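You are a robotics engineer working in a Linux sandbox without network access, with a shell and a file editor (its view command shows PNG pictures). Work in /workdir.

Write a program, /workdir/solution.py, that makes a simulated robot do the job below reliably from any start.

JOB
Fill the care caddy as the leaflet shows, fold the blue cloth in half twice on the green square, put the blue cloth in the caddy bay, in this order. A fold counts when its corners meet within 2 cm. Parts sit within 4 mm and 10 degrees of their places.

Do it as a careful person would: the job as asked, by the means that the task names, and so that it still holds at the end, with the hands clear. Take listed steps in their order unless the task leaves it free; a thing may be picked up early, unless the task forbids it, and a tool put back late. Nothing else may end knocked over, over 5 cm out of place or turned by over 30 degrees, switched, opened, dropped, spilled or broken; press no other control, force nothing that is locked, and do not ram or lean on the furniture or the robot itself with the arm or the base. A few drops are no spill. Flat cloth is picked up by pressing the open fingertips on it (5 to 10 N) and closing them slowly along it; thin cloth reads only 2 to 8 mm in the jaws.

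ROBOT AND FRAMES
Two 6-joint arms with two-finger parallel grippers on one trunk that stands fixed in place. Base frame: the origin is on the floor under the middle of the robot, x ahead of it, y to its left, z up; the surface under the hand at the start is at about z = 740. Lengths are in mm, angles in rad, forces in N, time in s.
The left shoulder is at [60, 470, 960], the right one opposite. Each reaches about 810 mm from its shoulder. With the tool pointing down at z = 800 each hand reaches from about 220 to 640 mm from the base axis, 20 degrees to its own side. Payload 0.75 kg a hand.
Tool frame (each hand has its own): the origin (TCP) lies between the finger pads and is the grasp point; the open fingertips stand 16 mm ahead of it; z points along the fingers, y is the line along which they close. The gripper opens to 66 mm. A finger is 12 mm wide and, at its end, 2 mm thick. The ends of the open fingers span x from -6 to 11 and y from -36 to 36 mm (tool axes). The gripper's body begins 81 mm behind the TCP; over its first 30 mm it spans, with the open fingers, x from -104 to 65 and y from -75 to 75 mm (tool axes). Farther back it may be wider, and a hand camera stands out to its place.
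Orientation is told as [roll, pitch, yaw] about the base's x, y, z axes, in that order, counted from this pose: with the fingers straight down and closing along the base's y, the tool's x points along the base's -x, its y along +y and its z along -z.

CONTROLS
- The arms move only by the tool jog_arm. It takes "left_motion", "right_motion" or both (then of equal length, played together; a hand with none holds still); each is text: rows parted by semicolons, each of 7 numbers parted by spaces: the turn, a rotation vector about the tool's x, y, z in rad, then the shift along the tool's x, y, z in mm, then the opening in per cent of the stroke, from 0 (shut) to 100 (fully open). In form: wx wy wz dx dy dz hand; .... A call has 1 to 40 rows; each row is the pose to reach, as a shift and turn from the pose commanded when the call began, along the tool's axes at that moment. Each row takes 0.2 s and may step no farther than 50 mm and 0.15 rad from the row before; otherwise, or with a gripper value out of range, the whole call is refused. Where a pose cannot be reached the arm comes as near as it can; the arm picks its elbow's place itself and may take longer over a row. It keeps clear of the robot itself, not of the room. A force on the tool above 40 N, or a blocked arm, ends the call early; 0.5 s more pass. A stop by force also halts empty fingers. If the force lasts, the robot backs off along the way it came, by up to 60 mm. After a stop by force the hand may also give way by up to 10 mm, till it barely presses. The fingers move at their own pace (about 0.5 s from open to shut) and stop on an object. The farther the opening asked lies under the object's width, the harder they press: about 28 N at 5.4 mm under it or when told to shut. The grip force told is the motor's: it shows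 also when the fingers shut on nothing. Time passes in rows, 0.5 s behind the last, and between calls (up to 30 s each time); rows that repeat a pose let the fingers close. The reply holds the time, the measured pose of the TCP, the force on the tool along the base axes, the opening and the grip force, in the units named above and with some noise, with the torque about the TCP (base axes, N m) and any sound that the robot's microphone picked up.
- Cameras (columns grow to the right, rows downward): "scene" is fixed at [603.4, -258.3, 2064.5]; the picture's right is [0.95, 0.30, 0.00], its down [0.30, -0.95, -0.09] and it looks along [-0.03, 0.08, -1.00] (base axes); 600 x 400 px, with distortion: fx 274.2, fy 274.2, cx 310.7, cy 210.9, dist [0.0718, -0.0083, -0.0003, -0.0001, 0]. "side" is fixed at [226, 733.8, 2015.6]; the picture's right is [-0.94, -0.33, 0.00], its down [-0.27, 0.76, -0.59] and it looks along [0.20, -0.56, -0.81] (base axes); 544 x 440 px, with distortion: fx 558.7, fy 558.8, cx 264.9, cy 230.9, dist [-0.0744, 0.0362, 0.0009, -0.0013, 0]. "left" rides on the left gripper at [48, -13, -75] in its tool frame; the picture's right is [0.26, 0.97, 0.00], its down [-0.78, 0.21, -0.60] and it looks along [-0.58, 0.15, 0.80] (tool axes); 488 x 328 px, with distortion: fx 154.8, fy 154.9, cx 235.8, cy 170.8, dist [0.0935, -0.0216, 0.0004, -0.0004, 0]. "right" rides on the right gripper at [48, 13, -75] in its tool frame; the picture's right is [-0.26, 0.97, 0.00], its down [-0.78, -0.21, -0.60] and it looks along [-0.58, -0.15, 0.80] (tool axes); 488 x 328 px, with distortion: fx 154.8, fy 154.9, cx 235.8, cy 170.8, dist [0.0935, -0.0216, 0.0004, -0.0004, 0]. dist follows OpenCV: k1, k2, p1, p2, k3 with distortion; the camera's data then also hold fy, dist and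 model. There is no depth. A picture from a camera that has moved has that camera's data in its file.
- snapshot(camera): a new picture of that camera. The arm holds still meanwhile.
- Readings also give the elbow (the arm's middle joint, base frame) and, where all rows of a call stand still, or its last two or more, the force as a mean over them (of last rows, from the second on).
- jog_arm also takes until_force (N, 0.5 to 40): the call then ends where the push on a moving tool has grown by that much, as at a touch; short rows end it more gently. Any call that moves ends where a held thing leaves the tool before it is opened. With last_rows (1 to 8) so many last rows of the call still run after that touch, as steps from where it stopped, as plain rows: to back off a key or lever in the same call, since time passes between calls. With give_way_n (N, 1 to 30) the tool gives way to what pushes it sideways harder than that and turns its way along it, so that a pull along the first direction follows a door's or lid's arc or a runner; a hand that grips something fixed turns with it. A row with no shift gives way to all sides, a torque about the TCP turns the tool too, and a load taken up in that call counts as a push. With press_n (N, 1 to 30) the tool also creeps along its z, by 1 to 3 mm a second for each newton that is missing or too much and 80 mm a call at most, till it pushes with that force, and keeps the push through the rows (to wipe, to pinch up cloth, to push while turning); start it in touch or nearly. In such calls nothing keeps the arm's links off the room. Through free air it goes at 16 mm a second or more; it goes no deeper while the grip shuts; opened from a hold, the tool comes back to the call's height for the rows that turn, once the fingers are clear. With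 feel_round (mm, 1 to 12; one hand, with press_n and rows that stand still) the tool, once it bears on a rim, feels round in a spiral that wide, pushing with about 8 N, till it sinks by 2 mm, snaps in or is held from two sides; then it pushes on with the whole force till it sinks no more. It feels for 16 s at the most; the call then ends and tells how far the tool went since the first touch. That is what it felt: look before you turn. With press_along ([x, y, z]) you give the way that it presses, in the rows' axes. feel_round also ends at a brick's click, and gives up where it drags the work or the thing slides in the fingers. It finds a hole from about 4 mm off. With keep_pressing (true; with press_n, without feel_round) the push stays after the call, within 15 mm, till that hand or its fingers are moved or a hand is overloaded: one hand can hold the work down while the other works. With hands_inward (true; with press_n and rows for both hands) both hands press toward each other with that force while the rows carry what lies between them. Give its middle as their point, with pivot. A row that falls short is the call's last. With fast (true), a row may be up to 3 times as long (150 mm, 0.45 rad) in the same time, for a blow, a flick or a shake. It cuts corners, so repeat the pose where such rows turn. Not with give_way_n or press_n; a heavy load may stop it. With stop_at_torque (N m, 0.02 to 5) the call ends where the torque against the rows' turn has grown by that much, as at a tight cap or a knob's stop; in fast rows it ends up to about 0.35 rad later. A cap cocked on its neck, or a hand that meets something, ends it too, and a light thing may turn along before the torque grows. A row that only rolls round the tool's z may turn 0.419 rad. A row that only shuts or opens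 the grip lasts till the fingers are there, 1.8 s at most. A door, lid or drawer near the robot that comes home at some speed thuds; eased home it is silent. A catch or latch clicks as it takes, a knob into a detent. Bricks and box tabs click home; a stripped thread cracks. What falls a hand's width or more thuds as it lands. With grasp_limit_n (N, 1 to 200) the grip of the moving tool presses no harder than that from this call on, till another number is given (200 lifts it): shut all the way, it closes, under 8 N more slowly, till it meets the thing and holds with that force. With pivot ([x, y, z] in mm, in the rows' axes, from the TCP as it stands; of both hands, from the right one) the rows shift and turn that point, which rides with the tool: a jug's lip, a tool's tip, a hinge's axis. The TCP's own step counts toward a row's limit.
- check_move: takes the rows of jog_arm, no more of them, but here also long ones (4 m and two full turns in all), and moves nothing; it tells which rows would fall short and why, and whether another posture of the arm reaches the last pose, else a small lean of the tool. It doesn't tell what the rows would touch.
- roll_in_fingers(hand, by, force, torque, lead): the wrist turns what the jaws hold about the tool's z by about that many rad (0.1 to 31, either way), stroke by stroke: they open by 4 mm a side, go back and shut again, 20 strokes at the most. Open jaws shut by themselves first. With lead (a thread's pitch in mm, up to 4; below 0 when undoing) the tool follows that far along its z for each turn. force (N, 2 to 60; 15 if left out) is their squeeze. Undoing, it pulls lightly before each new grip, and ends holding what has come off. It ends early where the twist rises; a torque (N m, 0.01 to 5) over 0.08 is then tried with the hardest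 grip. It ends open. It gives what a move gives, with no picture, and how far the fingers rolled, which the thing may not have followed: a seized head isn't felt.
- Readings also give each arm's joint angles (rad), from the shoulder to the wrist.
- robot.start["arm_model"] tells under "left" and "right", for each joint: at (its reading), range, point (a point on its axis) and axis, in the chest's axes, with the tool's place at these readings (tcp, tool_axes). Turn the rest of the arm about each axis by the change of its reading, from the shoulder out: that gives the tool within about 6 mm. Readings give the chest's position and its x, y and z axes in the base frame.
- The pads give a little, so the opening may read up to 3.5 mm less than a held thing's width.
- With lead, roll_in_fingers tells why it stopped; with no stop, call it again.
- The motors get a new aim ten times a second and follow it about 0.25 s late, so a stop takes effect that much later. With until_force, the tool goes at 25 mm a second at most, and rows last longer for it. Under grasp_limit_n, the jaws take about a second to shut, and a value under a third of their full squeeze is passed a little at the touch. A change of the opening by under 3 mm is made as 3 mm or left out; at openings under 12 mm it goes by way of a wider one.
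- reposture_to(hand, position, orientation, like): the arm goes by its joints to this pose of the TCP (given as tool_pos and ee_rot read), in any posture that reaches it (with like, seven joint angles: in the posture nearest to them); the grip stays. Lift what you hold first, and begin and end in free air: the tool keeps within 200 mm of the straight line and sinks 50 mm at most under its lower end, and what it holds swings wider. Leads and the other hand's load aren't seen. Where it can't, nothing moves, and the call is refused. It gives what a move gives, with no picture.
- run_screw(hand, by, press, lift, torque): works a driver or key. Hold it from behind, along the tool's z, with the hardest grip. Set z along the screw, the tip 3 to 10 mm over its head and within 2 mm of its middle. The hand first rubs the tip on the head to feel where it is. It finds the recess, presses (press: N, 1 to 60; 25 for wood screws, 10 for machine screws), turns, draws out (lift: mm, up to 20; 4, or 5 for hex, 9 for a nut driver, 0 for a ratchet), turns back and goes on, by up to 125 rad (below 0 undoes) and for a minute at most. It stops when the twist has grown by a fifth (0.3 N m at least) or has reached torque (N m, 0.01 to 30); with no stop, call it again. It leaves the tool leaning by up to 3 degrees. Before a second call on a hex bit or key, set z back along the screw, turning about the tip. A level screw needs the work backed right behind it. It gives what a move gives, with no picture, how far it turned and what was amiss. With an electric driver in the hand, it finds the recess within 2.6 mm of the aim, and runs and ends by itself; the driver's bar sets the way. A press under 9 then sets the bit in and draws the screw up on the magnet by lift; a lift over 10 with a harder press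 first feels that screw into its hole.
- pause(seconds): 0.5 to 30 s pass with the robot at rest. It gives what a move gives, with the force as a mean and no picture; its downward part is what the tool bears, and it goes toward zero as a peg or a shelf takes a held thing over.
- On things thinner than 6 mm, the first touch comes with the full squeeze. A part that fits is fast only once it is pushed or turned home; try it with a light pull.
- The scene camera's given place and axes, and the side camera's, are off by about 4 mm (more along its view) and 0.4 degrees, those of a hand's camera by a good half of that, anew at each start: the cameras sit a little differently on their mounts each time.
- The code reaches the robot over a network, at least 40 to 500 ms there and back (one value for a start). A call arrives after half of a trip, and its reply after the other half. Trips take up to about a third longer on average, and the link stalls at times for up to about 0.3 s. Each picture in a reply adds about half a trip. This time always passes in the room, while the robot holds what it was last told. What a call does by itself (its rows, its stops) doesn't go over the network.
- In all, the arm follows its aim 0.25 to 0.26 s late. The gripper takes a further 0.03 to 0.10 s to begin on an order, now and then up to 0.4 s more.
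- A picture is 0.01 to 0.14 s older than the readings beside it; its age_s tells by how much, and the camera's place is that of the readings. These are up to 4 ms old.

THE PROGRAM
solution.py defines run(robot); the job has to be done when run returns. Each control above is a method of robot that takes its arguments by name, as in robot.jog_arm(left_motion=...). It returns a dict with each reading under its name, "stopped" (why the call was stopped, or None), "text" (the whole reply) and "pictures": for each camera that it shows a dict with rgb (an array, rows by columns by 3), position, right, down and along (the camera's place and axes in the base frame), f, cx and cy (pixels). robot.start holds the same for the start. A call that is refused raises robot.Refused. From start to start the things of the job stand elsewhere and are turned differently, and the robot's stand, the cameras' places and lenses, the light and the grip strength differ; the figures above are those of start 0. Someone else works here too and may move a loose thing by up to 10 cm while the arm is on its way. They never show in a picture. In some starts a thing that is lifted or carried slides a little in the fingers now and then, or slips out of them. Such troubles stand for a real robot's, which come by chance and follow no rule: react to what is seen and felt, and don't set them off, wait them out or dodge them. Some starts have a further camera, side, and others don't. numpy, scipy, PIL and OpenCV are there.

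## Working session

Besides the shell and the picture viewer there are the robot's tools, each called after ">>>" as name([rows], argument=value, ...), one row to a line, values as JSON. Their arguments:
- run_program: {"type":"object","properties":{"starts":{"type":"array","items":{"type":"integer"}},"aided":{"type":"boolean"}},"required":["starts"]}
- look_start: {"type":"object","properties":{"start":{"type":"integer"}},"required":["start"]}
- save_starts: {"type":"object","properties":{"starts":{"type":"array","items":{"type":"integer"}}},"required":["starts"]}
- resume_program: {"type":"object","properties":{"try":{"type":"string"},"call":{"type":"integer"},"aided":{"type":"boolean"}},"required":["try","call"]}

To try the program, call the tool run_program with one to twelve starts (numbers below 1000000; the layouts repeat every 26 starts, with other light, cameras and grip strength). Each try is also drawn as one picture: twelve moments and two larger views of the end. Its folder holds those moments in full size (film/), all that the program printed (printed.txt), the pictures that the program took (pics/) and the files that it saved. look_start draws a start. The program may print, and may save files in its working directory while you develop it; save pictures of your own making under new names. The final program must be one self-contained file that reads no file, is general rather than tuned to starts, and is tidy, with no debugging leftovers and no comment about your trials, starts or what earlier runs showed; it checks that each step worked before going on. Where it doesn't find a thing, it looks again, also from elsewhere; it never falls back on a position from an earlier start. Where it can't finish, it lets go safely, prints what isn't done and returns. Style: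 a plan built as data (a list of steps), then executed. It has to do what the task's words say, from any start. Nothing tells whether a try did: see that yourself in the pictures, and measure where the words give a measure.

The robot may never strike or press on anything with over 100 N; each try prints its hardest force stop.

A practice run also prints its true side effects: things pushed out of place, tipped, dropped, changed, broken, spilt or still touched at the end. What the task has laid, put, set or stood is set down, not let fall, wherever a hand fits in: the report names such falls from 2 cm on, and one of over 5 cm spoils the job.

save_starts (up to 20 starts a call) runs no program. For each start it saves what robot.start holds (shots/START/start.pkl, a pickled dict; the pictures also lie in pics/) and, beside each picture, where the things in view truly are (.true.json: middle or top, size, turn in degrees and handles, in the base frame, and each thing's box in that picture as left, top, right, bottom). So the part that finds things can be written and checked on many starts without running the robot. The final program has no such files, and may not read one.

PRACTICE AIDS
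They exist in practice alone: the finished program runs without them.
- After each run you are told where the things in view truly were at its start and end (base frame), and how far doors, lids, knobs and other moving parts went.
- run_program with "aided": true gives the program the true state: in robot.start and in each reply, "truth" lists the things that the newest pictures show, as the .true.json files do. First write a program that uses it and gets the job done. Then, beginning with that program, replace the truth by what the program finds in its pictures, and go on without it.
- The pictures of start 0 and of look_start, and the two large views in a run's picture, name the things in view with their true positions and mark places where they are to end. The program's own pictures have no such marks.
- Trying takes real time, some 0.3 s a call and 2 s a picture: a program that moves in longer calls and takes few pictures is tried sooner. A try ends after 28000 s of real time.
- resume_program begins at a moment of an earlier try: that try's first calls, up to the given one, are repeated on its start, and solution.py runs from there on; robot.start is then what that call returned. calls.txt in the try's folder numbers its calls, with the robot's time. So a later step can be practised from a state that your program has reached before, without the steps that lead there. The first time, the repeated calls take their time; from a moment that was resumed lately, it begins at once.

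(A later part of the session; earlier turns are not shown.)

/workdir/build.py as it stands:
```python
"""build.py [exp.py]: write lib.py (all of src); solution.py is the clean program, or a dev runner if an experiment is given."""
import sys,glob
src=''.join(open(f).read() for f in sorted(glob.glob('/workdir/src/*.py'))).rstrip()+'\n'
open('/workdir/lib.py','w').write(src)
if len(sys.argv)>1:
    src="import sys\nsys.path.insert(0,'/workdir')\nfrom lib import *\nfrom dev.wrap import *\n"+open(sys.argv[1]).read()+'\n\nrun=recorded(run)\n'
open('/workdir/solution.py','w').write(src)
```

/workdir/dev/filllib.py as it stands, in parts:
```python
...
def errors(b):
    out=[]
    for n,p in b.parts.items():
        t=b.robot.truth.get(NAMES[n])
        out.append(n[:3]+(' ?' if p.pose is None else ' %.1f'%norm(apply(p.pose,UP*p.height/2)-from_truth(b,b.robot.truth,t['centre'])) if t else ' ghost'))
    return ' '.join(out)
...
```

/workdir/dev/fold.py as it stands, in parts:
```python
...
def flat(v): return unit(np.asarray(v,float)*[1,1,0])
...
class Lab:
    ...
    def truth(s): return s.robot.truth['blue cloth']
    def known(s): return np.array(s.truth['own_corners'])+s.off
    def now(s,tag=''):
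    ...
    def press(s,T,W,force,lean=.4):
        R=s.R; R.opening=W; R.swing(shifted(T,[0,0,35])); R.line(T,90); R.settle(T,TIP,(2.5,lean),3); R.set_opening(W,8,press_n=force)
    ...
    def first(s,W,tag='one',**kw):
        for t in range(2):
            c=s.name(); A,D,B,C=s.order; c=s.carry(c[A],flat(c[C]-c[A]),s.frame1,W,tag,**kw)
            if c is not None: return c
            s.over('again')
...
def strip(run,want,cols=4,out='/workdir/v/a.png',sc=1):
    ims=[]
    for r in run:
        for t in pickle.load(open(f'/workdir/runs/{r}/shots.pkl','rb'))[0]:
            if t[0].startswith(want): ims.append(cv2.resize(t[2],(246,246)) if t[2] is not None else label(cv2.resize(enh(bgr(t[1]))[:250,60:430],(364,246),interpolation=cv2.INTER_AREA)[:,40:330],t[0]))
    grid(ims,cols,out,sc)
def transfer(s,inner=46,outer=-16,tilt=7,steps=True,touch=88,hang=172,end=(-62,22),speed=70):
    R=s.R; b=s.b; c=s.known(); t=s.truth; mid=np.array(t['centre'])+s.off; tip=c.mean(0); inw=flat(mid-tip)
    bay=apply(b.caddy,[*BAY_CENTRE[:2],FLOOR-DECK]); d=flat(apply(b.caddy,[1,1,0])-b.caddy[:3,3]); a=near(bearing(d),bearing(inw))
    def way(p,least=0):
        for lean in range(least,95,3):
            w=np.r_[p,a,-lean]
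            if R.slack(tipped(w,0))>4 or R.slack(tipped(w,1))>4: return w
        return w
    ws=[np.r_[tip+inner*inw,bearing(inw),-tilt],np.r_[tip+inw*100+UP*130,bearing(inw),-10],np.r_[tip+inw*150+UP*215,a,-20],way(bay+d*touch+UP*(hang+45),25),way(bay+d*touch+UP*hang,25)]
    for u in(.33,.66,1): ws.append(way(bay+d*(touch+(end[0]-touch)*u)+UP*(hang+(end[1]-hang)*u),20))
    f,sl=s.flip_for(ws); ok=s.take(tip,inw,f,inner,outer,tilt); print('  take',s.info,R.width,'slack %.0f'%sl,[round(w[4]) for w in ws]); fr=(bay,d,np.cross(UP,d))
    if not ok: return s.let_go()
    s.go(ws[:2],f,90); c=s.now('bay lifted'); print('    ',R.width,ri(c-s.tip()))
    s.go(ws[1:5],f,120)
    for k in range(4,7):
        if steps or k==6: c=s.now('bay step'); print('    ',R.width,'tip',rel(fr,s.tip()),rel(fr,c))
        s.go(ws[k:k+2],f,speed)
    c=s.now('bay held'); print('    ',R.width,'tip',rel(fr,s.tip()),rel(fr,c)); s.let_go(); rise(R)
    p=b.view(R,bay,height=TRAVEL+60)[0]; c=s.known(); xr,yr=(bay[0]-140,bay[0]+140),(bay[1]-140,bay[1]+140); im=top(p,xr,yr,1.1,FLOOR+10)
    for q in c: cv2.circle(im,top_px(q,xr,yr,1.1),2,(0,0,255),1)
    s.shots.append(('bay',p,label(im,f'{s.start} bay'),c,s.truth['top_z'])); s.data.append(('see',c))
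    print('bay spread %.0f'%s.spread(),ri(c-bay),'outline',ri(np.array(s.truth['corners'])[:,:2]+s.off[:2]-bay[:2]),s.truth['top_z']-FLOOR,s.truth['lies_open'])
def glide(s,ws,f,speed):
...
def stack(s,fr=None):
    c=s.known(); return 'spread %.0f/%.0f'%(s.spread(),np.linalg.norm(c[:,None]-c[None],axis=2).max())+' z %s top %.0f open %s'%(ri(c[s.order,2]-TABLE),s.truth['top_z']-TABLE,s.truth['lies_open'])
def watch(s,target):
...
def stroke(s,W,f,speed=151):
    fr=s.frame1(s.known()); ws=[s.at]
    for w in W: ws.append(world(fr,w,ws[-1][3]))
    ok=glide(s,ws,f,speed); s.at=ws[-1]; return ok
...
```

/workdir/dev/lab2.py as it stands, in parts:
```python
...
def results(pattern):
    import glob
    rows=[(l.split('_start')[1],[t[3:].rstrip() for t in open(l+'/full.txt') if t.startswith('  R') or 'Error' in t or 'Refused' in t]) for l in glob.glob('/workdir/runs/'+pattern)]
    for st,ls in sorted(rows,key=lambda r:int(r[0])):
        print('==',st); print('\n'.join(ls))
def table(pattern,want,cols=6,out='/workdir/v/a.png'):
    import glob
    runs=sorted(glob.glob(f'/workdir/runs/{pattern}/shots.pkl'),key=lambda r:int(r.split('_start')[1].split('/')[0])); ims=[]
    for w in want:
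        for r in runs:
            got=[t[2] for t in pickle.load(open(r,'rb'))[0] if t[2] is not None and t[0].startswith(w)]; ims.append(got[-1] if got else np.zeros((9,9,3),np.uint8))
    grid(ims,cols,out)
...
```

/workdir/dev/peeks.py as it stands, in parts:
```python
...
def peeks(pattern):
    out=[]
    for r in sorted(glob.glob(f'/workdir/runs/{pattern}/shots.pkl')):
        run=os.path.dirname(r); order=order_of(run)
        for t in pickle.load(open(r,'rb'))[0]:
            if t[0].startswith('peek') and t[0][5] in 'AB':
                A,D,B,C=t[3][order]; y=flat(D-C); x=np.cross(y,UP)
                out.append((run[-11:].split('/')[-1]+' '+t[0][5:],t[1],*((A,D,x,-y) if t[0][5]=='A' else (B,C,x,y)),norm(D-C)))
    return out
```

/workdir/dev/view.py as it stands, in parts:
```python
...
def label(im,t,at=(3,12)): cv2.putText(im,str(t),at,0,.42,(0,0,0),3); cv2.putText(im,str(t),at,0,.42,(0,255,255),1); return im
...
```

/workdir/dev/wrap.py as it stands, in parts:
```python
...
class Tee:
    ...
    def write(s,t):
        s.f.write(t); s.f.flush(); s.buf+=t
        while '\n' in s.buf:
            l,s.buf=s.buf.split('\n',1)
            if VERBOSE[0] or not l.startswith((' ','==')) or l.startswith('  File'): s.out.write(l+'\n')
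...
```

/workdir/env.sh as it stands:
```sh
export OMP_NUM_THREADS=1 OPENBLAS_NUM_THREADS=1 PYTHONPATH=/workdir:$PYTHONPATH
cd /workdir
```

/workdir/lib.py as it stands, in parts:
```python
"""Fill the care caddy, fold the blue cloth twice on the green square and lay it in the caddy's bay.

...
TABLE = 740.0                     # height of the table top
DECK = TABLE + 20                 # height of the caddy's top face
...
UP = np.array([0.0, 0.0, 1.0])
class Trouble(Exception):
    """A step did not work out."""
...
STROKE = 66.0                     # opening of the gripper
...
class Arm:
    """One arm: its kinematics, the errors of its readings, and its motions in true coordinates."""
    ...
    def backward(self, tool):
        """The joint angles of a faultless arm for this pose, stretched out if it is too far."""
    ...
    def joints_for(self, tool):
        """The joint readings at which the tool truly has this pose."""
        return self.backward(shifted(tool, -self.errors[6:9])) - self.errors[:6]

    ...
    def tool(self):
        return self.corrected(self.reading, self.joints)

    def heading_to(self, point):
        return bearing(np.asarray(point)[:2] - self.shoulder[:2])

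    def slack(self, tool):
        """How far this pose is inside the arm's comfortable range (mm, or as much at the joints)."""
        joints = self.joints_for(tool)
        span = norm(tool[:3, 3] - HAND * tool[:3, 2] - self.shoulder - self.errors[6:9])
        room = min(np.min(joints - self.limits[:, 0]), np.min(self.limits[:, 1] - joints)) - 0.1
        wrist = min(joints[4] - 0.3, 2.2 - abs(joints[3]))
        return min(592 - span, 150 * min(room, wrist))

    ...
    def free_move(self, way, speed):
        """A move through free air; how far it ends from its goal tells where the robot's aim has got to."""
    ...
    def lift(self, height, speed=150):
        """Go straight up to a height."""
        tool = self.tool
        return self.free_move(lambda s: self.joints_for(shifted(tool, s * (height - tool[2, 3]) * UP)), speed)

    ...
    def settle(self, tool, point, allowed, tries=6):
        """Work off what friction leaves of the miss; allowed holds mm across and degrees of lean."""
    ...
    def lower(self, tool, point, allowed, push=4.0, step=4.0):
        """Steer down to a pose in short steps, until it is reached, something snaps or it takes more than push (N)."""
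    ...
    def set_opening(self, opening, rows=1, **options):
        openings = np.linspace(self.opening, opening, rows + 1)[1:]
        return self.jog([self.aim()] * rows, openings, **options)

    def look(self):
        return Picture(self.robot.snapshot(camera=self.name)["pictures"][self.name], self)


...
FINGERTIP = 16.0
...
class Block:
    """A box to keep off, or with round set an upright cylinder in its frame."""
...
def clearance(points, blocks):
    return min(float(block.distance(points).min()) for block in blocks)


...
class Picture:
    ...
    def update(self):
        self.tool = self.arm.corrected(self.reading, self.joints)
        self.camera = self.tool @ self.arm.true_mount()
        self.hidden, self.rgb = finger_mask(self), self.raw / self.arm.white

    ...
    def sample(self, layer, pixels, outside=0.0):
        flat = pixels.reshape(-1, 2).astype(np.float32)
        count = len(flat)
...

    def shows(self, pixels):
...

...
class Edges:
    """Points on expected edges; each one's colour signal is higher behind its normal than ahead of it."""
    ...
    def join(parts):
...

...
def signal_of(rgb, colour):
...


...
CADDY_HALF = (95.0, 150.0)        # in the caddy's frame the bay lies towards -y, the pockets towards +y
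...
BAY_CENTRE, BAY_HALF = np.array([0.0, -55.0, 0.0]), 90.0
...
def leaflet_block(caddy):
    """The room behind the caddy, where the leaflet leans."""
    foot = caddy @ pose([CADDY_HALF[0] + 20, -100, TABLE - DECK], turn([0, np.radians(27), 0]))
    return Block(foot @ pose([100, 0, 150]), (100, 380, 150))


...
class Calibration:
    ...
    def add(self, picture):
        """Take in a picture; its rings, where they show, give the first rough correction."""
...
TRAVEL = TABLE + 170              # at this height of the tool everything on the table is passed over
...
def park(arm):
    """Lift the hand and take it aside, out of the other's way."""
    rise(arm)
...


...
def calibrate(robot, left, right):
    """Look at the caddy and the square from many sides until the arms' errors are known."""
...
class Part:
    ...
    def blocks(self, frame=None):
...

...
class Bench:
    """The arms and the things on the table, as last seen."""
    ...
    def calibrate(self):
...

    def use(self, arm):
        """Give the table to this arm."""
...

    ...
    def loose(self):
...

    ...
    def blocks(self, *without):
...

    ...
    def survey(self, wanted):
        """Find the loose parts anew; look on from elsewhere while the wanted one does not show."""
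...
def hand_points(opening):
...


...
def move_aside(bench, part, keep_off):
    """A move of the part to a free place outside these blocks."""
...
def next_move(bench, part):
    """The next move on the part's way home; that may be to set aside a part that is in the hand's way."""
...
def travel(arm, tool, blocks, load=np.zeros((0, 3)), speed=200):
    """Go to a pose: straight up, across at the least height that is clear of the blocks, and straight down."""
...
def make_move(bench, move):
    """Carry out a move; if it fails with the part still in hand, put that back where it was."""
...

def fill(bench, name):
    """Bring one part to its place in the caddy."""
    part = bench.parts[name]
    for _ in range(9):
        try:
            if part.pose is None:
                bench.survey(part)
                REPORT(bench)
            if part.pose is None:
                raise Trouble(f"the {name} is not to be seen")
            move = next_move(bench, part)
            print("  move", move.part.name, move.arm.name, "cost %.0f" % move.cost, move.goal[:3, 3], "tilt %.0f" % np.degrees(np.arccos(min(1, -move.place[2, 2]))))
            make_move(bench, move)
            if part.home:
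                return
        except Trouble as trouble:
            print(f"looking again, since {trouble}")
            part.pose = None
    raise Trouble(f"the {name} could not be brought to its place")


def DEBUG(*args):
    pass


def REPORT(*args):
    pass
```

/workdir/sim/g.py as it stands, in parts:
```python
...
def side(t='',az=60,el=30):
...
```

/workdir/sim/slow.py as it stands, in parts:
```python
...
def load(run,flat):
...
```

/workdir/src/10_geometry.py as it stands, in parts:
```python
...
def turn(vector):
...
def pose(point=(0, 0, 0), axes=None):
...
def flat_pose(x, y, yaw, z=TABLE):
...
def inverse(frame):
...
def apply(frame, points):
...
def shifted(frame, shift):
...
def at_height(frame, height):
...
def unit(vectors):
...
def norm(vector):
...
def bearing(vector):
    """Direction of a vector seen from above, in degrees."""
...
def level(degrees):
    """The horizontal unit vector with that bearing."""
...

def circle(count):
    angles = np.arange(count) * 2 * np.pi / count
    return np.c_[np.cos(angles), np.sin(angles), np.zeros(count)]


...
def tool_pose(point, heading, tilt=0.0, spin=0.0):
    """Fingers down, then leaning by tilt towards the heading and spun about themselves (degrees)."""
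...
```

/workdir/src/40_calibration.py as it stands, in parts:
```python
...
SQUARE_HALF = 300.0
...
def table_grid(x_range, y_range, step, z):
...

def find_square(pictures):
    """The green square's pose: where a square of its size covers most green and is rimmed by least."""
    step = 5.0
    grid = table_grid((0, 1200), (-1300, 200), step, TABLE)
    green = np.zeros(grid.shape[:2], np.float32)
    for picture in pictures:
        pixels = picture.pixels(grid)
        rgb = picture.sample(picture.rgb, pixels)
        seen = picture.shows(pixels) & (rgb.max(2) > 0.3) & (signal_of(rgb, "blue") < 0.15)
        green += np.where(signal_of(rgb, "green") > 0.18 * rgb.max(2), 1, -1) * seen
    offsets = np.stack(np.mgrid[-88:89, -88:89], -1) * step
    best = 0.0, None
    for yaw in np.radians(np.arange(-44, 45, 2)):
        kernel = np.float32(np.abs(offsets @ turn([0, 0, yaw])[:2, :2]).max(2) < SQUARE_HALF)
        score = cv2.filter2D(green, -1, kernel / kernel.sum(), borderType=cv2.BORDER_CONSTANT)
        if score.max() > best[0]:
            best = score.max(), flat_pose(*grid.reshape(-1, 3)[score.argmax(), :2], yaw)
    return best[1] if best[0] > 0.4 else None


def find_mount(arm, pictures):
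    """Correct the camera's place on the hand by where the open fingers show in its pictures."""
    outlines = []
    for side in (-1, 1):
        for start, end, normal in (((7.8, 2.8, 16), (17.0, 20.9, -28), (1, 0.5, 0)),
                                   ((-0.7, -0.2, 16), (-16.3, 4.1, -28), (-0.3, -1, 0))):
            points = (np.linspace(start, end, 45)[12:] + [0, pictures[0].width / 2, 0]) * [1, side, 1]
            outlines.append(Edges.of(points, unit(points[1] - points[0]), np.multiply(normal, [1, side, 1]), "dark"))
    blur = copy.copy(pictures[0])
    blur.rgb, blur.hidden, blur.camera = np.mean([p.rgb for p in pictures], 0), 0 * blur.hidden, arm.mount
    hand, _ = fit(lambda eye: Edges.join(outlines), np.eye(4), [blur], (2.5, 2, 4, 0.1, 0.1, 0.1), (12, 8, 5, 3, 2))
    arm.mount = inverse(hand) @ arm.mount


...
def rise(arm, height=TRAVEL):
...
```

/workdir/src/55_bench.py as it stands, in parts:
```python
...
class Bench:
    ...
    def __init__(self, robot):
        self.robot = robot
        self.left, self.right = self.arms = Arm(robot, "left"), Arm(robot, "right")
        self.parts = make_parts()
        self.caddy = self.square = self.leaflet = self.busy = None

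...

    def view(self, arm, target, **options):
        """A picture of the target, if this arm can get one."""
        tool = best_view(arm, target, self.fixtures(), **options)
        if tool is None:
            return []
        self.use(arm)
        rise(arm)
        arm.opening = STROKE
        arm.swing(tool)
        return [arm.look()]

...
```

```bash
cd /workdir; . ./env.sh; python - <<'EOF'
import re
def sub(f,a,b):
    s=open(f).read(); assert s.count(a)==1,(f,a,s.count(a)); open(f,'w').write(s.replace(a,b))
sub('src/10_geometry.py','''def circle(count):''','''def flat(vector):
    """The direction of a vector seen from above."""
    return unit(np.asarray(vector, float) * [1, 1, 0])


def on_table(point, height=0.0):
    return np.r_[point[:2], TABLE + height]


def wound_near(degrees, other, period=360):
    """The same direction, as the angle nearest to another."""
    return other + (degrees - other + period / 2) % period - period / 2


def circle(count):''')
s=open('src/40_calibration.py').read(); a=s.index('def find_square'); b=s.index('def find_mount')
s=s[:a]+'''def best_square(evidence, grid, half):
    """The pose of the square that covers most of the evidence on a grid, and the mean of what it covers."""
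    step = grid[1, 0, 0] - grid[0, 0, 0]
    count = int(1.45 * half / step)
    offsets = np.stack(np.mgrid[-count:count + 1, -count:count + 1], -1) * step
    best = None, 0.0
    for yaw in np.radians(np.arange(-44, 45, 2)):
        kernel = np.float32(np.abs(offsets @ turn([0, 0, yaw])[:2, :2]).max(2) < half)
        score = cv2.filter2D(np.float32(evidence), -1, kernel / kernel.sum(), borderType=cv2.BORDER_CONSTANT)
        if score.max() > best[1]:
            best = flat_pose(*grid.reshape(-1, 3)[score.argmax(), :2], yaw), score.max()
    return best


def find_square(pictures):
    """The green square's pose: where a square of its size covers most green and least else."""
    grid, green = table_grid((0, 1200), (-1300, 200), 5.0, TABLE), 0
    for picture in pictures:
        pixels = picture.pixels(grid)
        rgb = picture.sample(picture.rgb, pixels)
        seen = picture.shows(pixels) & (rgb.max(2) > 0.3) & (signal_of(rgb, "blue") < 0.15)
        green += np.where(signal_of(rgb, "green") > 0.18 * rgb.max(2), 1, -1) * seen
    square, score = best_square(green, grid, SQUARE_HALF)
    return square if score > 0.4 else None


'''+s[b:]; open('src/40_calibration.py','w').write(s)
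sub('src/55_bench.py','def view(self, arm, target, **options):','def view(self, arm, target, opening=STROKE, **options):')
sub('src/55_bench.py','''        arm.opening = STROKE
        arm.swing(tool)''','''        arm.opening = opening
        arm.swing(tool)''')
sub('src/55_bench.py','self.caddy = self.square = self.leaflet = self.busy = None','self.caddy = self.square = self.leaflet = self.cloth = self.busy = None')
EOF
cat > src/70_cloth_sight.py <<'EOF'
# ---------------------------------------------------------------- the cloth and how it is seen

CLOTH = 281.0                     # the side of the open cloth
LEFT, RIGHT = 0, 1
ACROSS, INWARD = np.arange(-56, 57, 2.0), np.arange(-60, 110, 1.0)     # the map of a corner: its rows and columns
EDGE_STEPS = np.arange(-2, 9)     # by how many columns an edge may go inward from one row to the next


@dataclass
class Cloth:
    """Its near corners, which stay below, and its far ones, which are folded onto them; the left one comes first."""
    lower: np.ndarray
    upper: np.ndarray

    def frame(self, side):
        """The frame of a lower corner: x runs towards the crease, y towards the other side."""
        leftward = flat(self.lower[LEFT] - self.lower[RIGHT])
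        return pose(on_table(self.lower[side]), np.c_[np.cross(leftward, UP), leftward * (1 if side == RIGHT else -1), UP])

    def gap(self, side):
        return apply(inverse(self.frame(side)), self.upper[side])[:2]


def blueness(rgb):
    """About 0.11 for the cloth and not over 0 for the rest, in light and in shade."""
    red, green, blue = np.moveaxis(rgb, -1, 0)
    return np.minimum(blue - green, 2 * (green - red)) / (red + green + blue + 0.02)


def cloth_evidence(pictures, grid):
    """For each point, 1 where the cloth shows, -1 where something else does and 0 where it is out of sight."""
    votes = 0
    for picture in pictures:
        pixels = picture.pixels(grid)
        votes += np.where(blueness(picture.sample(picture.rgb, pixels)) > 0.045, 1, -1) * picture.shows(pixels)
    return np.sign(votes)


def cloth_points(pictures, around, reach, height):
    """The points of the largest patch of cloth near a place, taken to lie at this height over the table."""
    grid = table_grid(around[0] + reach * np.array([-1, 1]), around[1] + reach * np.array([-1, 1]), 2.0, TABLE + height)
    patches, count = ndimage.label(ndimage.binary_opening(cloth_evidence(pictures, grid) > 0))
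    return grid[patches == 1 + np.argmax(np.bincount(patches.ravel(), minlength=2)[1:])]


def corner_edges(length):
    """The two edges of a corner that lies at the origin with the cloth towards x and y."""
    places = np.arange(6, length, 4.0)[:, None]
    return Edges.join([Edges.of(places * along, along, -inward, "blue") for along, inward in (np.eye(3)[:2], np.eye(3)[1::-1])])


def fit_corner(frame, pictures, length, doubt):
    """The frame of a single corner near this one, and the share of its edges that show there."""
    edges = corner_edges(length)
    return fit(lambda eye: edges, frame, pictures, (doubt, doubt, 0, 0, 0, 4), (10, 6, 4, 2.5, 1.5))


def open_cloth(pictures, grid):
    """The cloth that lies open in these pictures, and how much of it does."""
    square, score = best_square(cloth_evidence(pictures, grid), grid, CLOTH / 2)
    if score < 0.45:
        return None, 0.0
    corners, shares = [], []
    for x, y in ((-1, 1), (-1, -1), (1, 1), (1, -1)):
        guess = square @ pose([x * CLOTH / 2, y * CLOTH / 2, 1], np.diag([-x, -y, 1.0]))
        seen, share = fit_corner(guess, pictures, 110, 6)
        corners.append((seen if share > 0.4 else guess)[:3, 3])
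        shares.append(share)
    return Cloth(*np.reshape(corners, (2, 2, 3))), min(shares)


def corner_map(picture, corner, inward):
    """In each row of a corner's map, where the cloth begins; and for each cell, how plainly an edge shows on the cloth."""
    across = np.arange(ACROSS[0], ACROSS[-1] + 1)[:, None, None] * np.cross(UP, inward)
    pixels = picture.pixels(corner + across + INWARD[:, None] * inward)
    rgb = picture.sample(picture.rgb, pixels)
    cloth = ndimage.binary_opening((blueness(ndimage.gaussian_filter(rgb, (0.7, 0.7, 0))) > 0.04) & picture.shows(pixels))
    inner = ndimage.binary_erosion(cloth, iterations=2, border_value=1)
    if inner.sum() < 500:
        raise Trouble("the cloth's corner is not where it was")
    nearest = ndimage.distance_transform_edt(~inner, return_distances=False, return_indices=True)
    shade = np.log(rgb.sum(-1) + 0.05)[tuple(nearest)]
    a, b, aa, ab, bb = (ndimage.gaussian_filter(shade, 1.1, order) for order in ((1, 0), (0, 1), (2, 0), (1, 1), (0, 2)))
    line = (aa + bb) / 2 + np.hypot((aa - bb) / 2, ab) + 0.2 * np.hypot(a, b)
    line = np.where(inner, np.clip(line / (np.median(line[inner]) + 0.004) - 1.6, -1, 1.5), -0.3)
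    outline = np.where(cloth.any(1), INWARD[cloth.argmax(1)] - 2, INWARD[-1])
    return outline[::2], ndimage.maximum_filter1d(line, 2, 0)[::2]


def cheapest_edges(cost):
    """For each cell, the cost of the best edge from there to the first row, and a function that gives its columns."""
    total, steps = cost.copy(), np.zeros(cost.shape, int)
    reached = np.clip(np.arange(len(INWARD)) + EDGE_STEPS[:, None], 0, len(INWARD) - 1)
    for row in range(1, len(cost)):
        options = total[row - 1][reached] + 0.07 * np.abs(EDGE_STEPS - 2)[:, None] ** 1.5
        total[row] += options.min(0)
        steps[row] = np.take_along_axis(reached, options.argmin(0)[None], 0)[0]

    def columns(row, column):
        return columns(row - 1, steps[row, column]) + [column] if row else [column]
    return total, columns


def two_corners(picture, frame, upper_doubt, lower_doubt=7.0):
    """The upper and the lower corner of two layers; frame is where both are expected, within about these doubts.

    The upper layer's edges follow the outline or a dark line; the lower layer has to account for the rest of the outline.
    """
    corner, inward = frame[:3, 3] + 2 * UP, unit(frame[:3, 0] + frame[:3, 1])
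    outline, line = corner_map(picture, corner, inward)
    depth = INWARD - outline[:, None]
    cost = np.where(depth < -1, 3.0, np.where(depth < 2.7, -0.25, -line)) * np.exp(-0.5 * (ACROSS / 45) ** 2)[:, None]
    (first, first_columns), (last, last_columns) = cheapest_edges(cost), cheapest_edges(cost[::-1])
    uppers = first + last[::-1] - cost + 0.5 * (ACROSS[:, None] ** 2 + INWARD ** 2) / upper_doubt ** 2

    aside, within, slant = np.meshgrid(*[np.arange(-24, 25, 1.5)] * 2, np.arange(-15, 16, 3.0), indexing="ij")
    run = ACROSS - aside[..., None]
    miss = (within[..., None] + np.abs(run) * np.tan(np.radians(45 + slant))[..., None] - outline) / (1.2 + 0.036 * np.abs(run))
    misfit = np.array([run < 0, run >= 0]) * miss ** 2 / (1 + miss ** 2) * np.exp(-0.5 * (ACROSS / 21) ** 2)
    protrusion, shortfall = 2.25 * np.sum(misfit * (miss < 0), -1) + 0.5 * (slant / 7) ** 2, 0.5 * misfit * (miss > 0)
    aside, within = aside[..., 0], within[..., 0]

    def pair(row, column):
        edge = INWARD[first_columns(row, column) + last_columns(len(ACROSS) - 1 - row, column)[-2::-1]]
        lowers = np.min(protrusion + shortfall @ np.clip((edge - outline - 2) / 2, 0, 1), -1).sum(0)
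        lowers += 3 * np.log1p((aside ** 2 + within ** 2) / (2 * lower_doubt) ** 2)
        best = lowers.argmin()
        return uppers[row, column] + lowers.min(), [(ACROSS[row], INWARD[column] - 1.5), (aside.flat[best], within.flat[best] + 1)]

    peaks = sorted(np.argwhere(uppers == ndimage.minimum_filter(uppers, (7, 13))), key=lambda cell: uppers[tuple(cell)])
    return corner + np.array(min(pair(*cell) for cell in peaks[:6])[1]) @ [np.cross(UP, inward), inward]


def depths(points, frame, places):
    """How far the cloth reaches along a frame's x at these places on its y."""
    local = apply(inverse(frame), points)
    return np.array([local[np.abs(local[:, 1] - place) < 3, 0].max(initial=0) for place in places])


@dataclass
class Stack:
    """The cloth folded twice, by its outline: x of its frame runs from the loose corners to the folded one."""
    frame: np.ndarray
    sides: np.ndarray
    fullness: float
    folded_corner: np.ndarray

    @staticmethod
    def of(points, diagonal):
        """The stack that these points show, its diagonal having about that bearing."""
        if len(points) < 1000:
            raise Trouble("the folded cloth is not where it was")
        middle, sides, angle = cv2.minAreaRect(np.float32(points[:, :2]))
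        frame = flat_pose(*middle, np.radians(wound_near(angle + 45, diagonal, 90)))
        along = apply(inverse(frame), points)[:, 0]
        tip = points[along > along.max() - 10].mean(0)
        tip += frame[:3, 0] * (along.max() - apply(inverse(frame), tip)[0])
        return Stack(frame, np.array(sides), 4 * len(points) / np.prod(sides), on_table(tip))

    @property
    def tidy(self):
        return self.sides.max() < 180 and self.sides.min() > 110 and self.fullness > 0.75


EOF
cat > src/75_cloth_moves.py <<'EOF'
# ---------------------------------------------------------------- taking hold of the cloth
# A stance is x, y, z of the fingertips, the bearing of the line on which they close, and by how much
# the tool's back leans towards that bearing (degrees).

TIP = np.array([2.0, 0.0, FINGERTIP])
PINCH_FORCE, SLIDE_FORCE = 7, 5


def stance_pose(stance, flipped):
    x, y, z, closing, lean = stance
    axes = turn(level(closing + 90) * np.radians(lean)) @ tool_pose((0, 0, 0), closing + 90, 0, 180 * flipped)[:3, :3]
    return pose([x, y, z] - axes @ TIP, axes)


def way_through(stances, flipped):
    """The tool's poses, from 0 to 1, on straight lines from stance to stance."""
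    stances = np.array(stances)
    marks = np.cumsum([0] + [max(norm(step[:3]), 1.5 * norm(step[3:]), 1) for step in np.diff(stances, axis=0)])
    return lambda share: stance_pose([np.interp(share * marks[-1], marks, column) for column in stances.T], flipped)


def better_flip(arm, stances):
    """Which way round the hand goes through these stances with more room in its joints."""
    def room(flipped):
        tools = list(map(way_through(stances, flipped), np.linspace(0, 1, 41)))
        joints = np.array([arm.joints_for(tool) for tool in tools])
        return min(*map(arm.slack, tools), 30) - np.abs(joints[:, 5]).max() - 1000 * (np.abs(np.diff(joints, axis=0)).max() > 1.2)
    return max((False, True), key=room)


def downward(tool):
    return list(-tool[2, :3].round(4))


def hover(arm, tool, opening, height=35.0):
    """Bring the hand over a pose, high enough on its way to clear the cloth."""
    above = shifted(tool, height * UP)
    arm.opening = opening
    if norm((arm.tool - above)[:2, 3]) > 40:
        rise(arm, TABLE + 90)
    if not arm.swing(above):
        raise Trouble(f"the {arm.name} arm was stopped on its way to the cloth")


def bear_down(arm, tool, force, **options):
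    """From just above, set the open fingertips on the cloth and press."""
    arm.line(tool, 90)
    arm.settle(tool, TIP, (2.5, 0.45), 3)
    arm.set_opening(arm.opening, 8, press_n=force, **options)


def release(arm):
    arm.set_opening(30)
    arm.line(shifted(arm.tool, -60 * arm.tool[:3, 2]), 80)


@dataclass
class Stroke:
    """How a corner is pinched and carried; its stances are told in the frame of the place that it goes to."""
    closing: float                # the direction from the outer finger to the inner one
    fingers: tuple                # how far inside the corner they are set down
    tilt: float                   # lowers the outer finger, so that it meets the table
    stances: list
    speed: float = 110.0
    drift: tuple = ((0, 0), (0, 0))       # how far it is apt to take the two lower corners along, ahead and to the left

    def placed(self, corner, frame):
        """Its stances in the base frame, beginning with the one in which the corner is pinched."""
        inward = frame[:3, :3] @ level(self.closing)
        stances = [np.r_[on_table(corner + self.fingers[1] * inward, 3), bearing(inward), -self.tilt]]
        for *point, closing, lean in self.stances:
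            closing = wound_near(bearing(frame[:3, :3] @ level(closing)), stances[-1][3])
            stances.append(np.r_[apply(frame, point), closing, lean])
        return stances

    def pinch_pose(self, corner, closing, flipped):
        middle = on_table(corner + np.mean(self.fingers) * level(closing), 8 + self.tilt)
        return stance_pose(np.r_[middle, closing, -self.tilt], flipped)


def carry_corner(arm, stroke, corner, frame, sight=None):
    """Pinch a corner and carry it through a stroke; sight(picture) may tell its place better from close by.

    The inner finger pins the cloth while the outer one sweeps the corner up against it. False if that caught nothing.
    """
    stances = stroke.placed(corner, frame)
    flipped, closing, opening = better_flip(arm, stances), stances[0][3], stroke.fingers[1] - stroke.fingers[0]
    hover(arm, stroke.pinch_pose(corner, closing, flipped), opening)
    if sight:
        corner = sight(arm.look())
    bear_down(arm, stroke.pinch_pose(corner, closing, flipped), PINCH_FORCE)
    shares, pressed = np.arange(1, 11) / 10, arm.command
    arm.jog([arm.backward(shifted(pressed, level(closing) * 0.575 * opening * min(share + 0.1, 1))) for share in shares],
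            opening * (1 - shares), press_n=PINCH_FORCE)
    caught = arm.width > 0.8
    print("   pinch width", arm.width)
    if caught:
        way = way_through([np.r_[apply(arm.tool, TIP), stances[0][3:]], *stances[1:]], flipped)
        if arm.free_move(lambda share: arm.joints_for(way(share)), stroke.speed):
            arm.settle(way(1), TIP, (2, 3), 2)
    release(arm)
    return caught


def slide_poses(arm, start, end, twist, height, blocks):
    """The most upright poses in which two level fingertips press at start and, turned by twist, at end."""
    for lean, swing in itertools.product(range(0, 55, 3), (0, -20, 20, -40, 40, -65, 65, -90, 90)):
        heading = arm.heading_to((start + end) / 2) + swing
        tools = [tool_pose(on_table(point, height), heading + share * twist, lean) @ pose(-TIP)
                 for point, share in ((start, -0.5), (end, 0.5))]
        if all(arm.slack(shifted(tool, -10 * UP)) > 3 and clearance(apply(tool, hand_points(60)), blocks) > 8 for tool in tools):
            return lean, tools
    return None


def slide(arm, first, last):
    """Press the open fingertips on the cloth at one pose and push it along to another."""
    hover(arm, first, 60)
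    bear_down(arm, first, SLIDE_FORCE, press_along=downward(first))
    arm.line(at_height(last, arm.tool[2, 3]), 60, press_n=SLIDE_FORCE, press_along=downward(last))
    arm.lift(arm.tool[2, 3] + 50, 100)


def slide_upright(arm, start, end, closing, twist, height=9.0):
    stances = [np.r_[on_table(start, height), closing, 0], np.r_[on_table(end, height), closing + twist, 0]]
    flipped = better_flip(arm, stances)
    slide(arm, *(stance_pose(stance, flipped) for stance in stances))


EOF
```

```text
(no output)
```

```bash
cd /workdir; . ./env.sh; python - <<'EOF'
def sub(f,a,b):
    s=open(f).read(); assert s.count(a)==1,(f,a,s.count(a)); open(f,'w').write(s.replace(a,b))
f='src/75_cloth_moves.py'
s=open(f).read(); a=s.index('def hover'); b=s.index('def bear_down')
s=s[:a]+'''def hover(bench, arm, tool, opening, height=50.0):
    """Bring the hand over a pose, high enough on its way to clear the cloth."""
    bench.use(arm)
    arm.opening = opening
    travel(arm, shifted(tool, height * UP), bench.blocks() + [Block(bench.square, (SQUARE_HALF, SQUARE_HALF, 36))])


'''+s[b:]; open(f,'w').write(s)
sub(f,'def carry_corner(arm, stroke, corner, frame, sight=None):','def carry_corner(bench, stroke, corner, frame, sight=None):')
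sub(f,'''    stances = stroke.placed(corner, frame)
''','''    arm, stances = bench.right, stroke.placed(corner, frame)
''')
sub(f,'hover(arm, stroke.pinch_pose','hover(bench, arm, stroke.pinch_pose')
sub(f,'def slide(arm, first, last):','def slide(bench, arm, first, last):')
sub(f,'    hover(arm, first, 60)','    hover(bench, arm, first, 60)')
s=open(f).read(); s=s[:s.index('def slide_upright')]+'''def slide_upright(bench, start, end, closing, twist):
    stances = [np.r_[on_table(start, 9), closing, 0], np.r_[on_table(end, 9), closing + twist, 0]]
    flipped = better_flip(bench.right, stances)
    slide(bench, bench.right, *(stance_pose(stance, flipped) for stance in stances))


'''; open(f,'w').write(s)
sub('src/40_calibration.py','pose([CADDY_HALF[0] + 20, -100, TABLE - DECK]','pose([CADDY_HALF[0] + 20, -70, TABLE - DECK]')
sub('src/40_calibration.py','(100, 380, 150))','(100, 350, 150))')
sub('src/70_cloth_sight.py','''    def frame(self, side):''','''    @property
    def middle(self):
        return on_table(np.mean([self.lower, self.upper], (0, 1)))

    def frame(self, side):''')
EOF
cat > src/80_folding.py <<'EOF'
# ---------------------------------------------------------------- folding the cloth and stowing it

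# The left far corner is drawn across the cloth, which turns the right one over too; then it is lifted
# again to let the flap fall smooth, and laid on the left near corner.
FIRST_FOLD = Stroke(135, (-10, 34), 2, [(137, 171, 50, 155, 0), (-30, 168, 84, 165, 0), (-8, 102, 122, 190, 0),
                                        (-4, 20, 24, 220, 0), (122, 119, 169, 210, 0), (35, 34, 80, 220, 0),
                                        (0, 35, 55, 220, 0), (0, 22, 22, 222, 10), (20, 21, 14, 225, 25)],
                    151, ((10, 17), (-2, 17)))
SECOND_FOLD = Stroke(135, (-16, 44), 4, [(210, 60, 90, 145, 0), (130, 110, 100, 165, 0), (50, 100, 80, 195, 0),
                                         (35, 50, 60, 215, 0), (22, 22, 22, 225, 15)])
CLOSE_ENOUGH = 13.0               # the gap between two corners that is left as it is
MEETING = 20.0                    # the gap up to which a fold counts


def overview(bench, arm, target, height=TRAVEL + 75):
    return bench.view(arm, on_table(target), 5, height=height, sight=(0.2, 0, -1), gazes=(8,))


def peek(bench, frame):
    """A close picture of a corner, taken from outside along its diagonal."""
    inward = unit(frame[:3, 0] + frame[:3, 1])
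    hover(bench, bench.right, tool_pose(on_table(frame[:3, 3] - 70 * inward, 28 + FINGERTIP), bearing(inward), 0, 10), STROKE, 0)
    return bench.right.look()


def folding_place(bench):
    """The place on the green square where the right arm reaches all corners of the open cloth."""
    x, y = bench.square[:2, 3]
    return on_table([max(x - 142, 450), min(y + 130, bench.right.shoulder[1])])


def see_open_cloth(bench):
    """Find the open cloth, looking first where it was last; tells how well its least clear corner shows."""
    x, y = bench.square[:2, 3]
    grid = table_grid((x - 420, x + 340), (y - 340, y + 680), 4.0, TABLE)
    spots = [bench.cloth.middle] * bool(bench.cloth) + [(x - 50, y + 350), folding_place(bench), (x, y - 120), (x + 90, y + 100)]
    for spot in spots:
        cloth, share = open_cloth(overview(bench, bench.right, spot, TRAVEL + 150), grid)
        if cloth and norm(cloth.middle - on_table(spot)) > 70:
            cloth, share = open_cloth(overview(bench, bench.right, cloth.middle, TRAVEL + 150), grid)
        if cloth:
            bench.cloth = cloth
            NOTE(bench, "open %.2f" % share)
            return share
    raise Trouble("the open cloth is not to be seen")


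def spread_on_square(bench):
    """Slide the open cloth to its place on the green square."""
    goal = folding_place(bench)
    for _ in range(6):
        see_open_cloth(bench)
        middle, yaw = bench.cloth.middle, bearing(np.sum(bench.cloth.upper - bench.cloth.lower, 0))
        way = goal - middle
        if abs(way[0]) < 12 and abs(way[1]) < 25 and abs(yaw) < 6:
            return
        lead = yaw + 90 * round((bearing(way if norm(way) > 12 else level(-90)) - yaw) / 90)
        slide_upright(bench, middle + 100 * level(lead), goal + 100 * level(lead - yaw), lead + 90, -yaw)
    raise Trouble("the cloth does not slide to its place on the green square")


def carry_on(bench, stroke, side, sight=None):
    """Carry an upper corner onto its lower one, and note where that should leave the cloth."""
    cloth = bench.cloth
    caught = carry_corner(bench, stroke, cloth.upper[side], cloth.frame(side), sight)
    if caught:
        cloth.lower = cloth.lower + np.c_[stroke.drift, (0, 0)] @ cloth.frame(RIGHT)[:3, :3].T
    return caught


def see_strip(bench, handled=None):
    """Find the four corners of the cloth that is folded once, beginning at the side that was just handled."""
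    cloth = bench.cloth
    for side in (RIGHT, LEFT) if handled == RIGHT else (LEFT, RIGHT):
        frame = cloth.frame(side)
        cloth.upper[side], cloth.lower[side] = two_corners(peek(bench, frame), frame, 12 if side == handled else 30)
    NOTE(bench, "strip")


def crease_is_straight(bench):
    frame = bench.cloth.frame(RIGHT)
    middle = apply(frame, [CLOTH / 4, CLOTH / 2, 0])
    reach = depths(cloth_points(overview(bench, bench.right, middle), middle, 220, 8), frame, np.linspace(20, CLOTH - 20, 7))
    print("   crease", reach)
    return reach.min() > 105 and reach.max() < 170


def correction(side, gap, other_gap):
    """The stroke that moves an upper corner, which misses its lower one by this gap, onto it."""
    short, inside = gap
    drift = ((-3, 10), (-5, 14)) if side == LEFT else ((-3, -7), (2, -3))
    if short > 16:                # lift the flap, so that the crease can roll on
        stances = [(short + 16, inside + 24, 45, 45, 0), (8, 30, 60, 45, 0), (4, 18, 22, 45, -10)]
        drift = np.add(drift, [(-25, 0), (5, 0)][::1 if side == LEFT else -1])
    elif inside > 8 or short > 6:                         # pull it outward, low over the layer below
        stances = [(short / 2 + 22, inside / 2 + 18, 24, 45, 0), (15 if short > 6 else 21, 10, 16, 45, -10)]
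    elif short < min(other_gap[0] - 14, -22):             # take back a corner that alone went too far
        stances = [(50, 30, 62, 45, 0), (30, 22, 36, 45, -10)]
    else:                         # push the flap back towards the crease
        stances = [(25, 24, 20, 45, -10), (48, 24, 20, 45, -15)]
        drift = np.add(drift, [(10, 0), (0, 0)][::1 if side == LEFT else -1])
    return Stroke(45, (-10, 34), 2 if min(gap) < -15 else 0.7, stances + [(21, 21, 14, 45, -25)], drift=drift)


def even_up(bench):
    """Move the upper corners until they lie on the lower ones; tells whether they then meet."""
    cloth = bench.cloth
    for _ in range(3):
        gaps = [cloth.gap(LEFT), cloth.gap(RIGHT)]
        wide = [side for side in (LEFT, RIGHT) if norm(gaps[side]) > CLOSE_ENOUGH]
        if not wide:
            break
        side = max(wide, key=lambda side: norm(gaps[side]) * (1.3 if side == RIGHT else 1))
        carry_on(bench, correction(side, gaps[side], gaps[1 - side]), side)
        see_strip(bench, side)
    return max(norm(cloth.gap(LEFT)), norm(cloth.gap(RIGHT))) < MEETING


def fold_once(bench):
    """Fold the far half of the cloth onto the near half."""
    def far_corner(picture):
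        guess = pose(bench.cloth.upper[LEFT], bench.cloth.frame(LEFT)[:3, :3] * [-1, 1, 1])
        seen, share = fit_corner(guess, [picture], 70, 4)
        print("   far corner %.2f" % share, (seen - guess)[:3, 3])
        if share < 0.3:
            raise Trouble("the cloth's corner is not where it was")
        return seen[:3, 3]

    for _ in range(3):
        spread_on_square(bench)
        if carry_on(bench, FIRST_FOLD, LEFT, far_corner):
            break
    else:
        raise Trouble("the fingers do not catch the cloth's corner")
    see_strip(bench)
    straight = crease_is_straight(bench)
    CHECKPOINT(bench, "one")
    if not (straight and even_up(bench)):
        print("the corners of the first fold do not meet")


def see_stack(bench, arm, around, diagonal, height=8.0):
    stack = Stack.of(cloth_points(overview(bench, arm, around), around, 220, height), diagonal)
    print("   stack", stack.frame[:2, 3], "%.0f" % bearing(stack.frame[:3, 0]), stack.sides, "%.2f" % stack.fullness)
    NOTE(bench, "stack")
    return stack


def fold_again(bench):
    """Fold the left half of the strip onto the right half."""
    cloth = bench.cloth
    place, behind = cloth.frame(RIGHT), bench.square[0, 3] - SQUARE_HALF + 15 - cloth.lower[:, 0].min()
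    if behind > 5:
        start = apply(place, [80, CLOTH / 2, 0])
        slide_upright(bench, start, start + (behind + 10) * level(0), bearing(place[:3, 1]), 0)
        cloth.lower = cloth.lower + (behind + 10) * level(0)
        see_strip(bench)
    for _ in range(3):
        ends = (cloth.lower + cloth.upper) / 2
        along = flat(ends[LEFT] - ends[RIGHT])
        place = pose(on_table(ends[RIGHT]), np.c_[along, np.cross(along, UP), UP])
        if carry_corner(bench, SECOND_FOLD, ends[LEFT], place):
            break
        see_strip(bench)
    bench.stack = see_stack(bench, bench.right, apply(place, [70, 70, 0]), bearing(along) - 45)
    if not bench.stack.tidy:
        raise Trouble("the second fold did not come out square")


def bay_frame(bench):
    """The middle of the bay, at the table's height; its x is the diagonal along which the cloth comes in."""
    return flat_pose(*apply(bench.caddy, BAY_CENTRE)[:2], np.radians(bearing(bench.caddy[:3, 0]) + 45))


def drag_stroke(bench):
    """The stroke that draws the stack by its folded corner over the bay's wall, as far in as the arm reaches."""
    arm, stack, bay = bench.right, bench.stack, bay_frame(bench)
    back = bearing(bay[:3, 0]) + 180

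    def lean_for(point):
        leans = range(12, 41, 2)
        return next((lean for lean in leans if arm.slack(stance_pose([*apply(bay, point), back, lean], False)) > 3), None)

    end = next(reach for reach in range(55, -200, -5) if lean_for((reach, 0, 20)))
    start, closing = apply(inverse(bay), stack.folded_corner), bearing(-stack.frame[:3, 0]) - back + 180
    points = [(-250, -46, 45), (-190, -21, 53), (min(end - 45, -40), 0, 53), (end - 20, 0, 41), (end, 0, 20)]
    leans = np.maximum.accumulate([lean_for(point) or 40 for point in points])
    lifted = (*(start + 20 * level(closing) + 45 * UP), closing, 0)
    return Stroke(closing, (-15, 47), 6, [lifted] + [(*point, 180, lean) for point, lean in zip(points, leans)], 90)


def stow(bench):
    """Draw the folded cloth into the bay and slide it to the middle."""
    bay = bay_frame(bench)
    diagonal = bearing(bay[:3, 0])
    for _ in range(3):
        if carry_corner(bench, drag_stroke(bench), bench.stack.folded_corner, bay):
            break
        bench.stack = see_stack(bench, bench.right, bench.stack.frame[:3, 3], bearing(bench.stack.frame[:3, 0]))
    CHECKPOINT(bench, "dragged")
    arm = bench.right
    for _ in range(5):
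        stack = see_stack(bench, arm, bay[:3, 3], diagonal, 14)
        way, twist = (bay - stack.frame)[:3, 3], diagonal - bearing(stack.frame[:3, 0])
        if np.abs(way @ bench.caddy[:3, :2]).max() < 10 and abs(twist) < 9:
            return
        lead = min(10 + norm(way) / 2, 40)
        ways = {arm: slide_poses(arm, apply(stack.frame, [lead, 0, 0]), apply(bay, [lead, 0, 0]), twist, 26, bench.blocks())
                for arm in bench.arms}
        if not any(ways.values()):
            break
        arm = min(filter(ways.get, ways), key=lambda option: ways[option][0] + 15 * (option is not arm))
        print("   shove", arm.name, ways[arm][0], way, twist)
        slide(bench, arm, *ways[arm][1])
    raise Trouble("the cloth does not lie in the middle of the bay")


def NOTE(*args):
    pass


def CHECKPOINT(*args):
    pass


EOF
sed -i 's/self.caddy = self.square = self.leaflet = self.cloth = self.busy = None/self.caddy = self.square = self.leaflet = self.cloth = self.stack = self.busy = None/' src/55_bench.py
cat > src/90_plan.py <<'EOF'
# ---------------------------------------------------------------- the plan

def uncover(bench):
    """Slide the cloth off what it may hide, once nothing stands on it or in its way."""
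    for _ in range(8):
        see_open_cloth(bench)
        cloth = bench.cloth
        room = [Block(flat_pose(*(cloth.middle + share * (folding_place(bench) - cloth.middle))[:2],
                                (1 - share) * np.radians(bearing(cloth.frame(LEFT)[:3, 0]))), (CLOTH / 2, CLOTH / 2, 200))
                for share in np.linspace(0, 1, 5)]
        hindrances = [part for part in bench.loose() if part.pose is not None and clearance(part.middle(), room) < part.radius + 12]
        if not hindrances:
            return spread_on_square(bench)
        move = next(filter(None, (move_aside(bench, part, room) for part in hindrances)), None)
        if move is None:
            break
        try:
            make_move(bench, move)
        except Trouble as trouble:
            print(f"looking again, since {trouble}")
            bench.survey(move.part)
    raise Trouble("the cloth cannot be cleared")


def bring_home(bench, name):
    """Bring one part to its place in the caddy."""
    part = bench.parts[name]
    for _ in range(9):
        try:
            if part.pose is None:
                bench.survey(part)
                REPORT(bench)
            if part.pose is None and bench.cloth is None:
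                uncover(bench)
                continue
            if part.pose is None:
                raise Trouble(f"the {name} is not to be seen")
            move = next_move(bench, part)
            print("  move", move.part.name, move.arm.name, "cost %.0f" % move.cost, move.goal[:3, 3], "tilt %.0f" % np.degrees(np.arccos(min(1, -move.place[2, 2]))))
            make_move(bench, move)
            if part.home:
                return
        except Trouble as trouble:
            print(f"looking again, since {trouble}")
            part.pose = None
    raise Trouble(f"the {name} could not be brought to its place")


PLAN = [
    ("find the caddy and the green square", Bench.calibrate, ()),
    ("put the grease tub in its pocket", bring_home, ("tub",)),
    ("press the lid on the tub", bring_home, ("lid",)),
    ("put the oil bottle in its pocket", bring_home, ("bottle",)),
    ("press the cap on the bottle", bring_home, ("cap",)),
    ("put the red brush in the red ring", bring_home, ("red",)),
    ("put the yellow brush in the yellow ring", bring_home, ("yellow",)),
    ("put the purple brush in the purple ring", bring_home, ("purple",)),
    ("fold the cloth in half on the green square", fold_once, ()),
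    ("fold the cloth in half again", fold_again, ()),
    ("put the cloth in the bay", stow, ()),
]


def withdraw(bench):
    """Open the hands and take them clear."""
    for arm in bench.arms:
        if arm.opening < 30:
            arm.set_opening(STROKE, 2)
        if arm is bench.busy:
            park(arm)


def run(robot):
    bench = Bench(robot)
    for index, (words, step, arguments) in enumerate(PLAN):
        try:
            step(bench, *arguments)
        except (Trouble, robot.Refused) as trouble:
            print(f"Stopped, since {trouble}. Not done:", "; ".join(words for words, _, _ in PLAN[index:]))
            break
        print("done:", words)
        CHECKPOINT(bench, words)
    withdraw(bench)
EOF
python - <<'EOF'
s=open('/workdir/src/65_filling.py').read(); a=s.index('def fill('); b=s.index('def DEBUG'); open('/workdir/src/65_filling.py','w').write(s[:a]+s[b:])
EOF
cat > dev/full.py <<'EOF'
"""Hooks that log the finished program's estimates against the truth (aided runs only)."""
from dev.view import *
import lib,pickle,os,glob
from dev.fold import enh,ri
from dev.filllib import errors,final,NAMES
lib.DEBUG=lambda *a:None
S=dict(order=None,shots=[])
def offset(b): return (b.square[:3,3]-b.robot.truth['green square']['top'])*[1,1,0]
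def corners(b): return np.array(b.robot.truth['blue cloth']['own_corners'])+offset(b)
def true_cloth(b):
    c=corners(b)[S['order']]; return Cloth(c[:2].copy(),c[2:].copy())
def js(a): return str(ri(a)).replace(' ','')
def note(b,tag):
    if 'blue cloth' not in b.robot.truth: return
    c=corners(b); k=b.cloth; t=b.robot.truth['blue cloth']
    if tag.startswith('open'):
        S['order']=[int(np.argmin(np.linalg.norm(c-q,axis=1))) for q in np.vstack([k.lower,k.upper])]
        print('  R',tag,'err',js((np.vstack([k.lower,k.upper])-c[S['order']])[:,:2]),'top',t['top_z']-TABLE)
    elif tag=='strip':
        T=true_cloth(b); print('  R strip true A',js(T.gap(0)),'B',js(T.gap(1)),'seen',js(k.gap(0)),js(k.gap(1)),'err',js((np.vstack([k.upper,k.lower])-np.vstack([T.upper,T.lower]))[:,:2]),'DC %.0f top %.0f'%(norm(T.lower[0]-T.lower[1]),t['top_z']-TABLE))
    elif tag=='stack':
        d=c[:,None]-c[None]; o=c[S['order']]; bay=lib.bay_frame(b)[:3,3]
        print('  R stack spread %.0f/%.0f'%(np.linalg.norm(d[...,:2],axis=2).max(),np.linalg.norm(d,axis=2).max()),'DCAB',js(o-on_table(o[[1,3]].mean(0))),'top %.0f open %s'%(t['top_z']-TABLE,t['lies_open']),'from bay',js((np.mean(t['corners'],0)+offset(b)-bay)[:2]))
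lib.NOTE=note
def checkpoint(b,name):
    pickle.dump(S['order'],open('order.pkl','wb')); b.robot.checkpoint((b,S['order']),name)
lib.CHECKPOINT=checkpoint
lib.REPORT=lambda b: b.robot.truth and print('  survey',errors(b))
_look=Arm.look
def look(arm):
    p=_look(arm); t=arm.robot.truth.get('blue cloth'); S['shots'].append((len(arm.robot.log)+arm.robot.base,p,t)); return p
Arm.look=look
def start_number(): return int(os.getcwd().split('start')[-1])
def restore(robot,run,name,which=-1):
    import re
    d=f'/workdir/runs/{run:03d}_start{start_number()}'; n=[int(m) for m in re.findall(rf'== checkpoint (\d+) .*{name}',open(d+'/full.txt').read())][which]
    b,S['order']=robot.restore(f'{d}/ck_{n:04d}.pkl'); b.robot=b.left.robot=b.right.robot=robot; return b
def logged(f):
    def run(robot):
        try: f(robot)
        finally:
            for _,p,_ in S['shots']: p.rgb=None
            pickle.dump((S['shots'],S['order']),open('looks.pkl','wb'))
    return run
def looks(run):
    shots,order=pickle.load(open(f'/workdir/runs/{run}/looks.pkl','rb'))
    for _,p,_ in shots: p.update()
    return shots,order
def results(pattern,also=()):
    for l in sorted(glob.glob('/workdir/runs/'+pattern),key=lambda r:int(r.split('_start')[1])):
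        print('==',l.split('_start')[1]); print('\n'.join(t.strip()[2*t.startswith('  R'):] for t in open(l+'/full.txt') if t.startswith(('  R',*also)) or 'Error' in t or 'Refused' in t or 'Trouble' in t or t.startswith(('Stopped','looking','the '))))
EOF
cat > exp/c1.py <<'EOF'
from dev.full import *
def main(robot):
    b=Bench(robot); b.calibrate(); fold_once(b); CHECKPOINT=lib.CHECKPOINT; CHECKPOINT(b,'tidy'); fold_again(b); CHECKPOINT(b,'two')
run=logged(main)
EOF
cat > exp/all.py <<'EOF'
from dev.full import *
def main(robot):
    lib.run(robot)
run=logged(main)
EOF
python build.py exp/c1.py; python -c "import solution"
```

```text
(no output)
```

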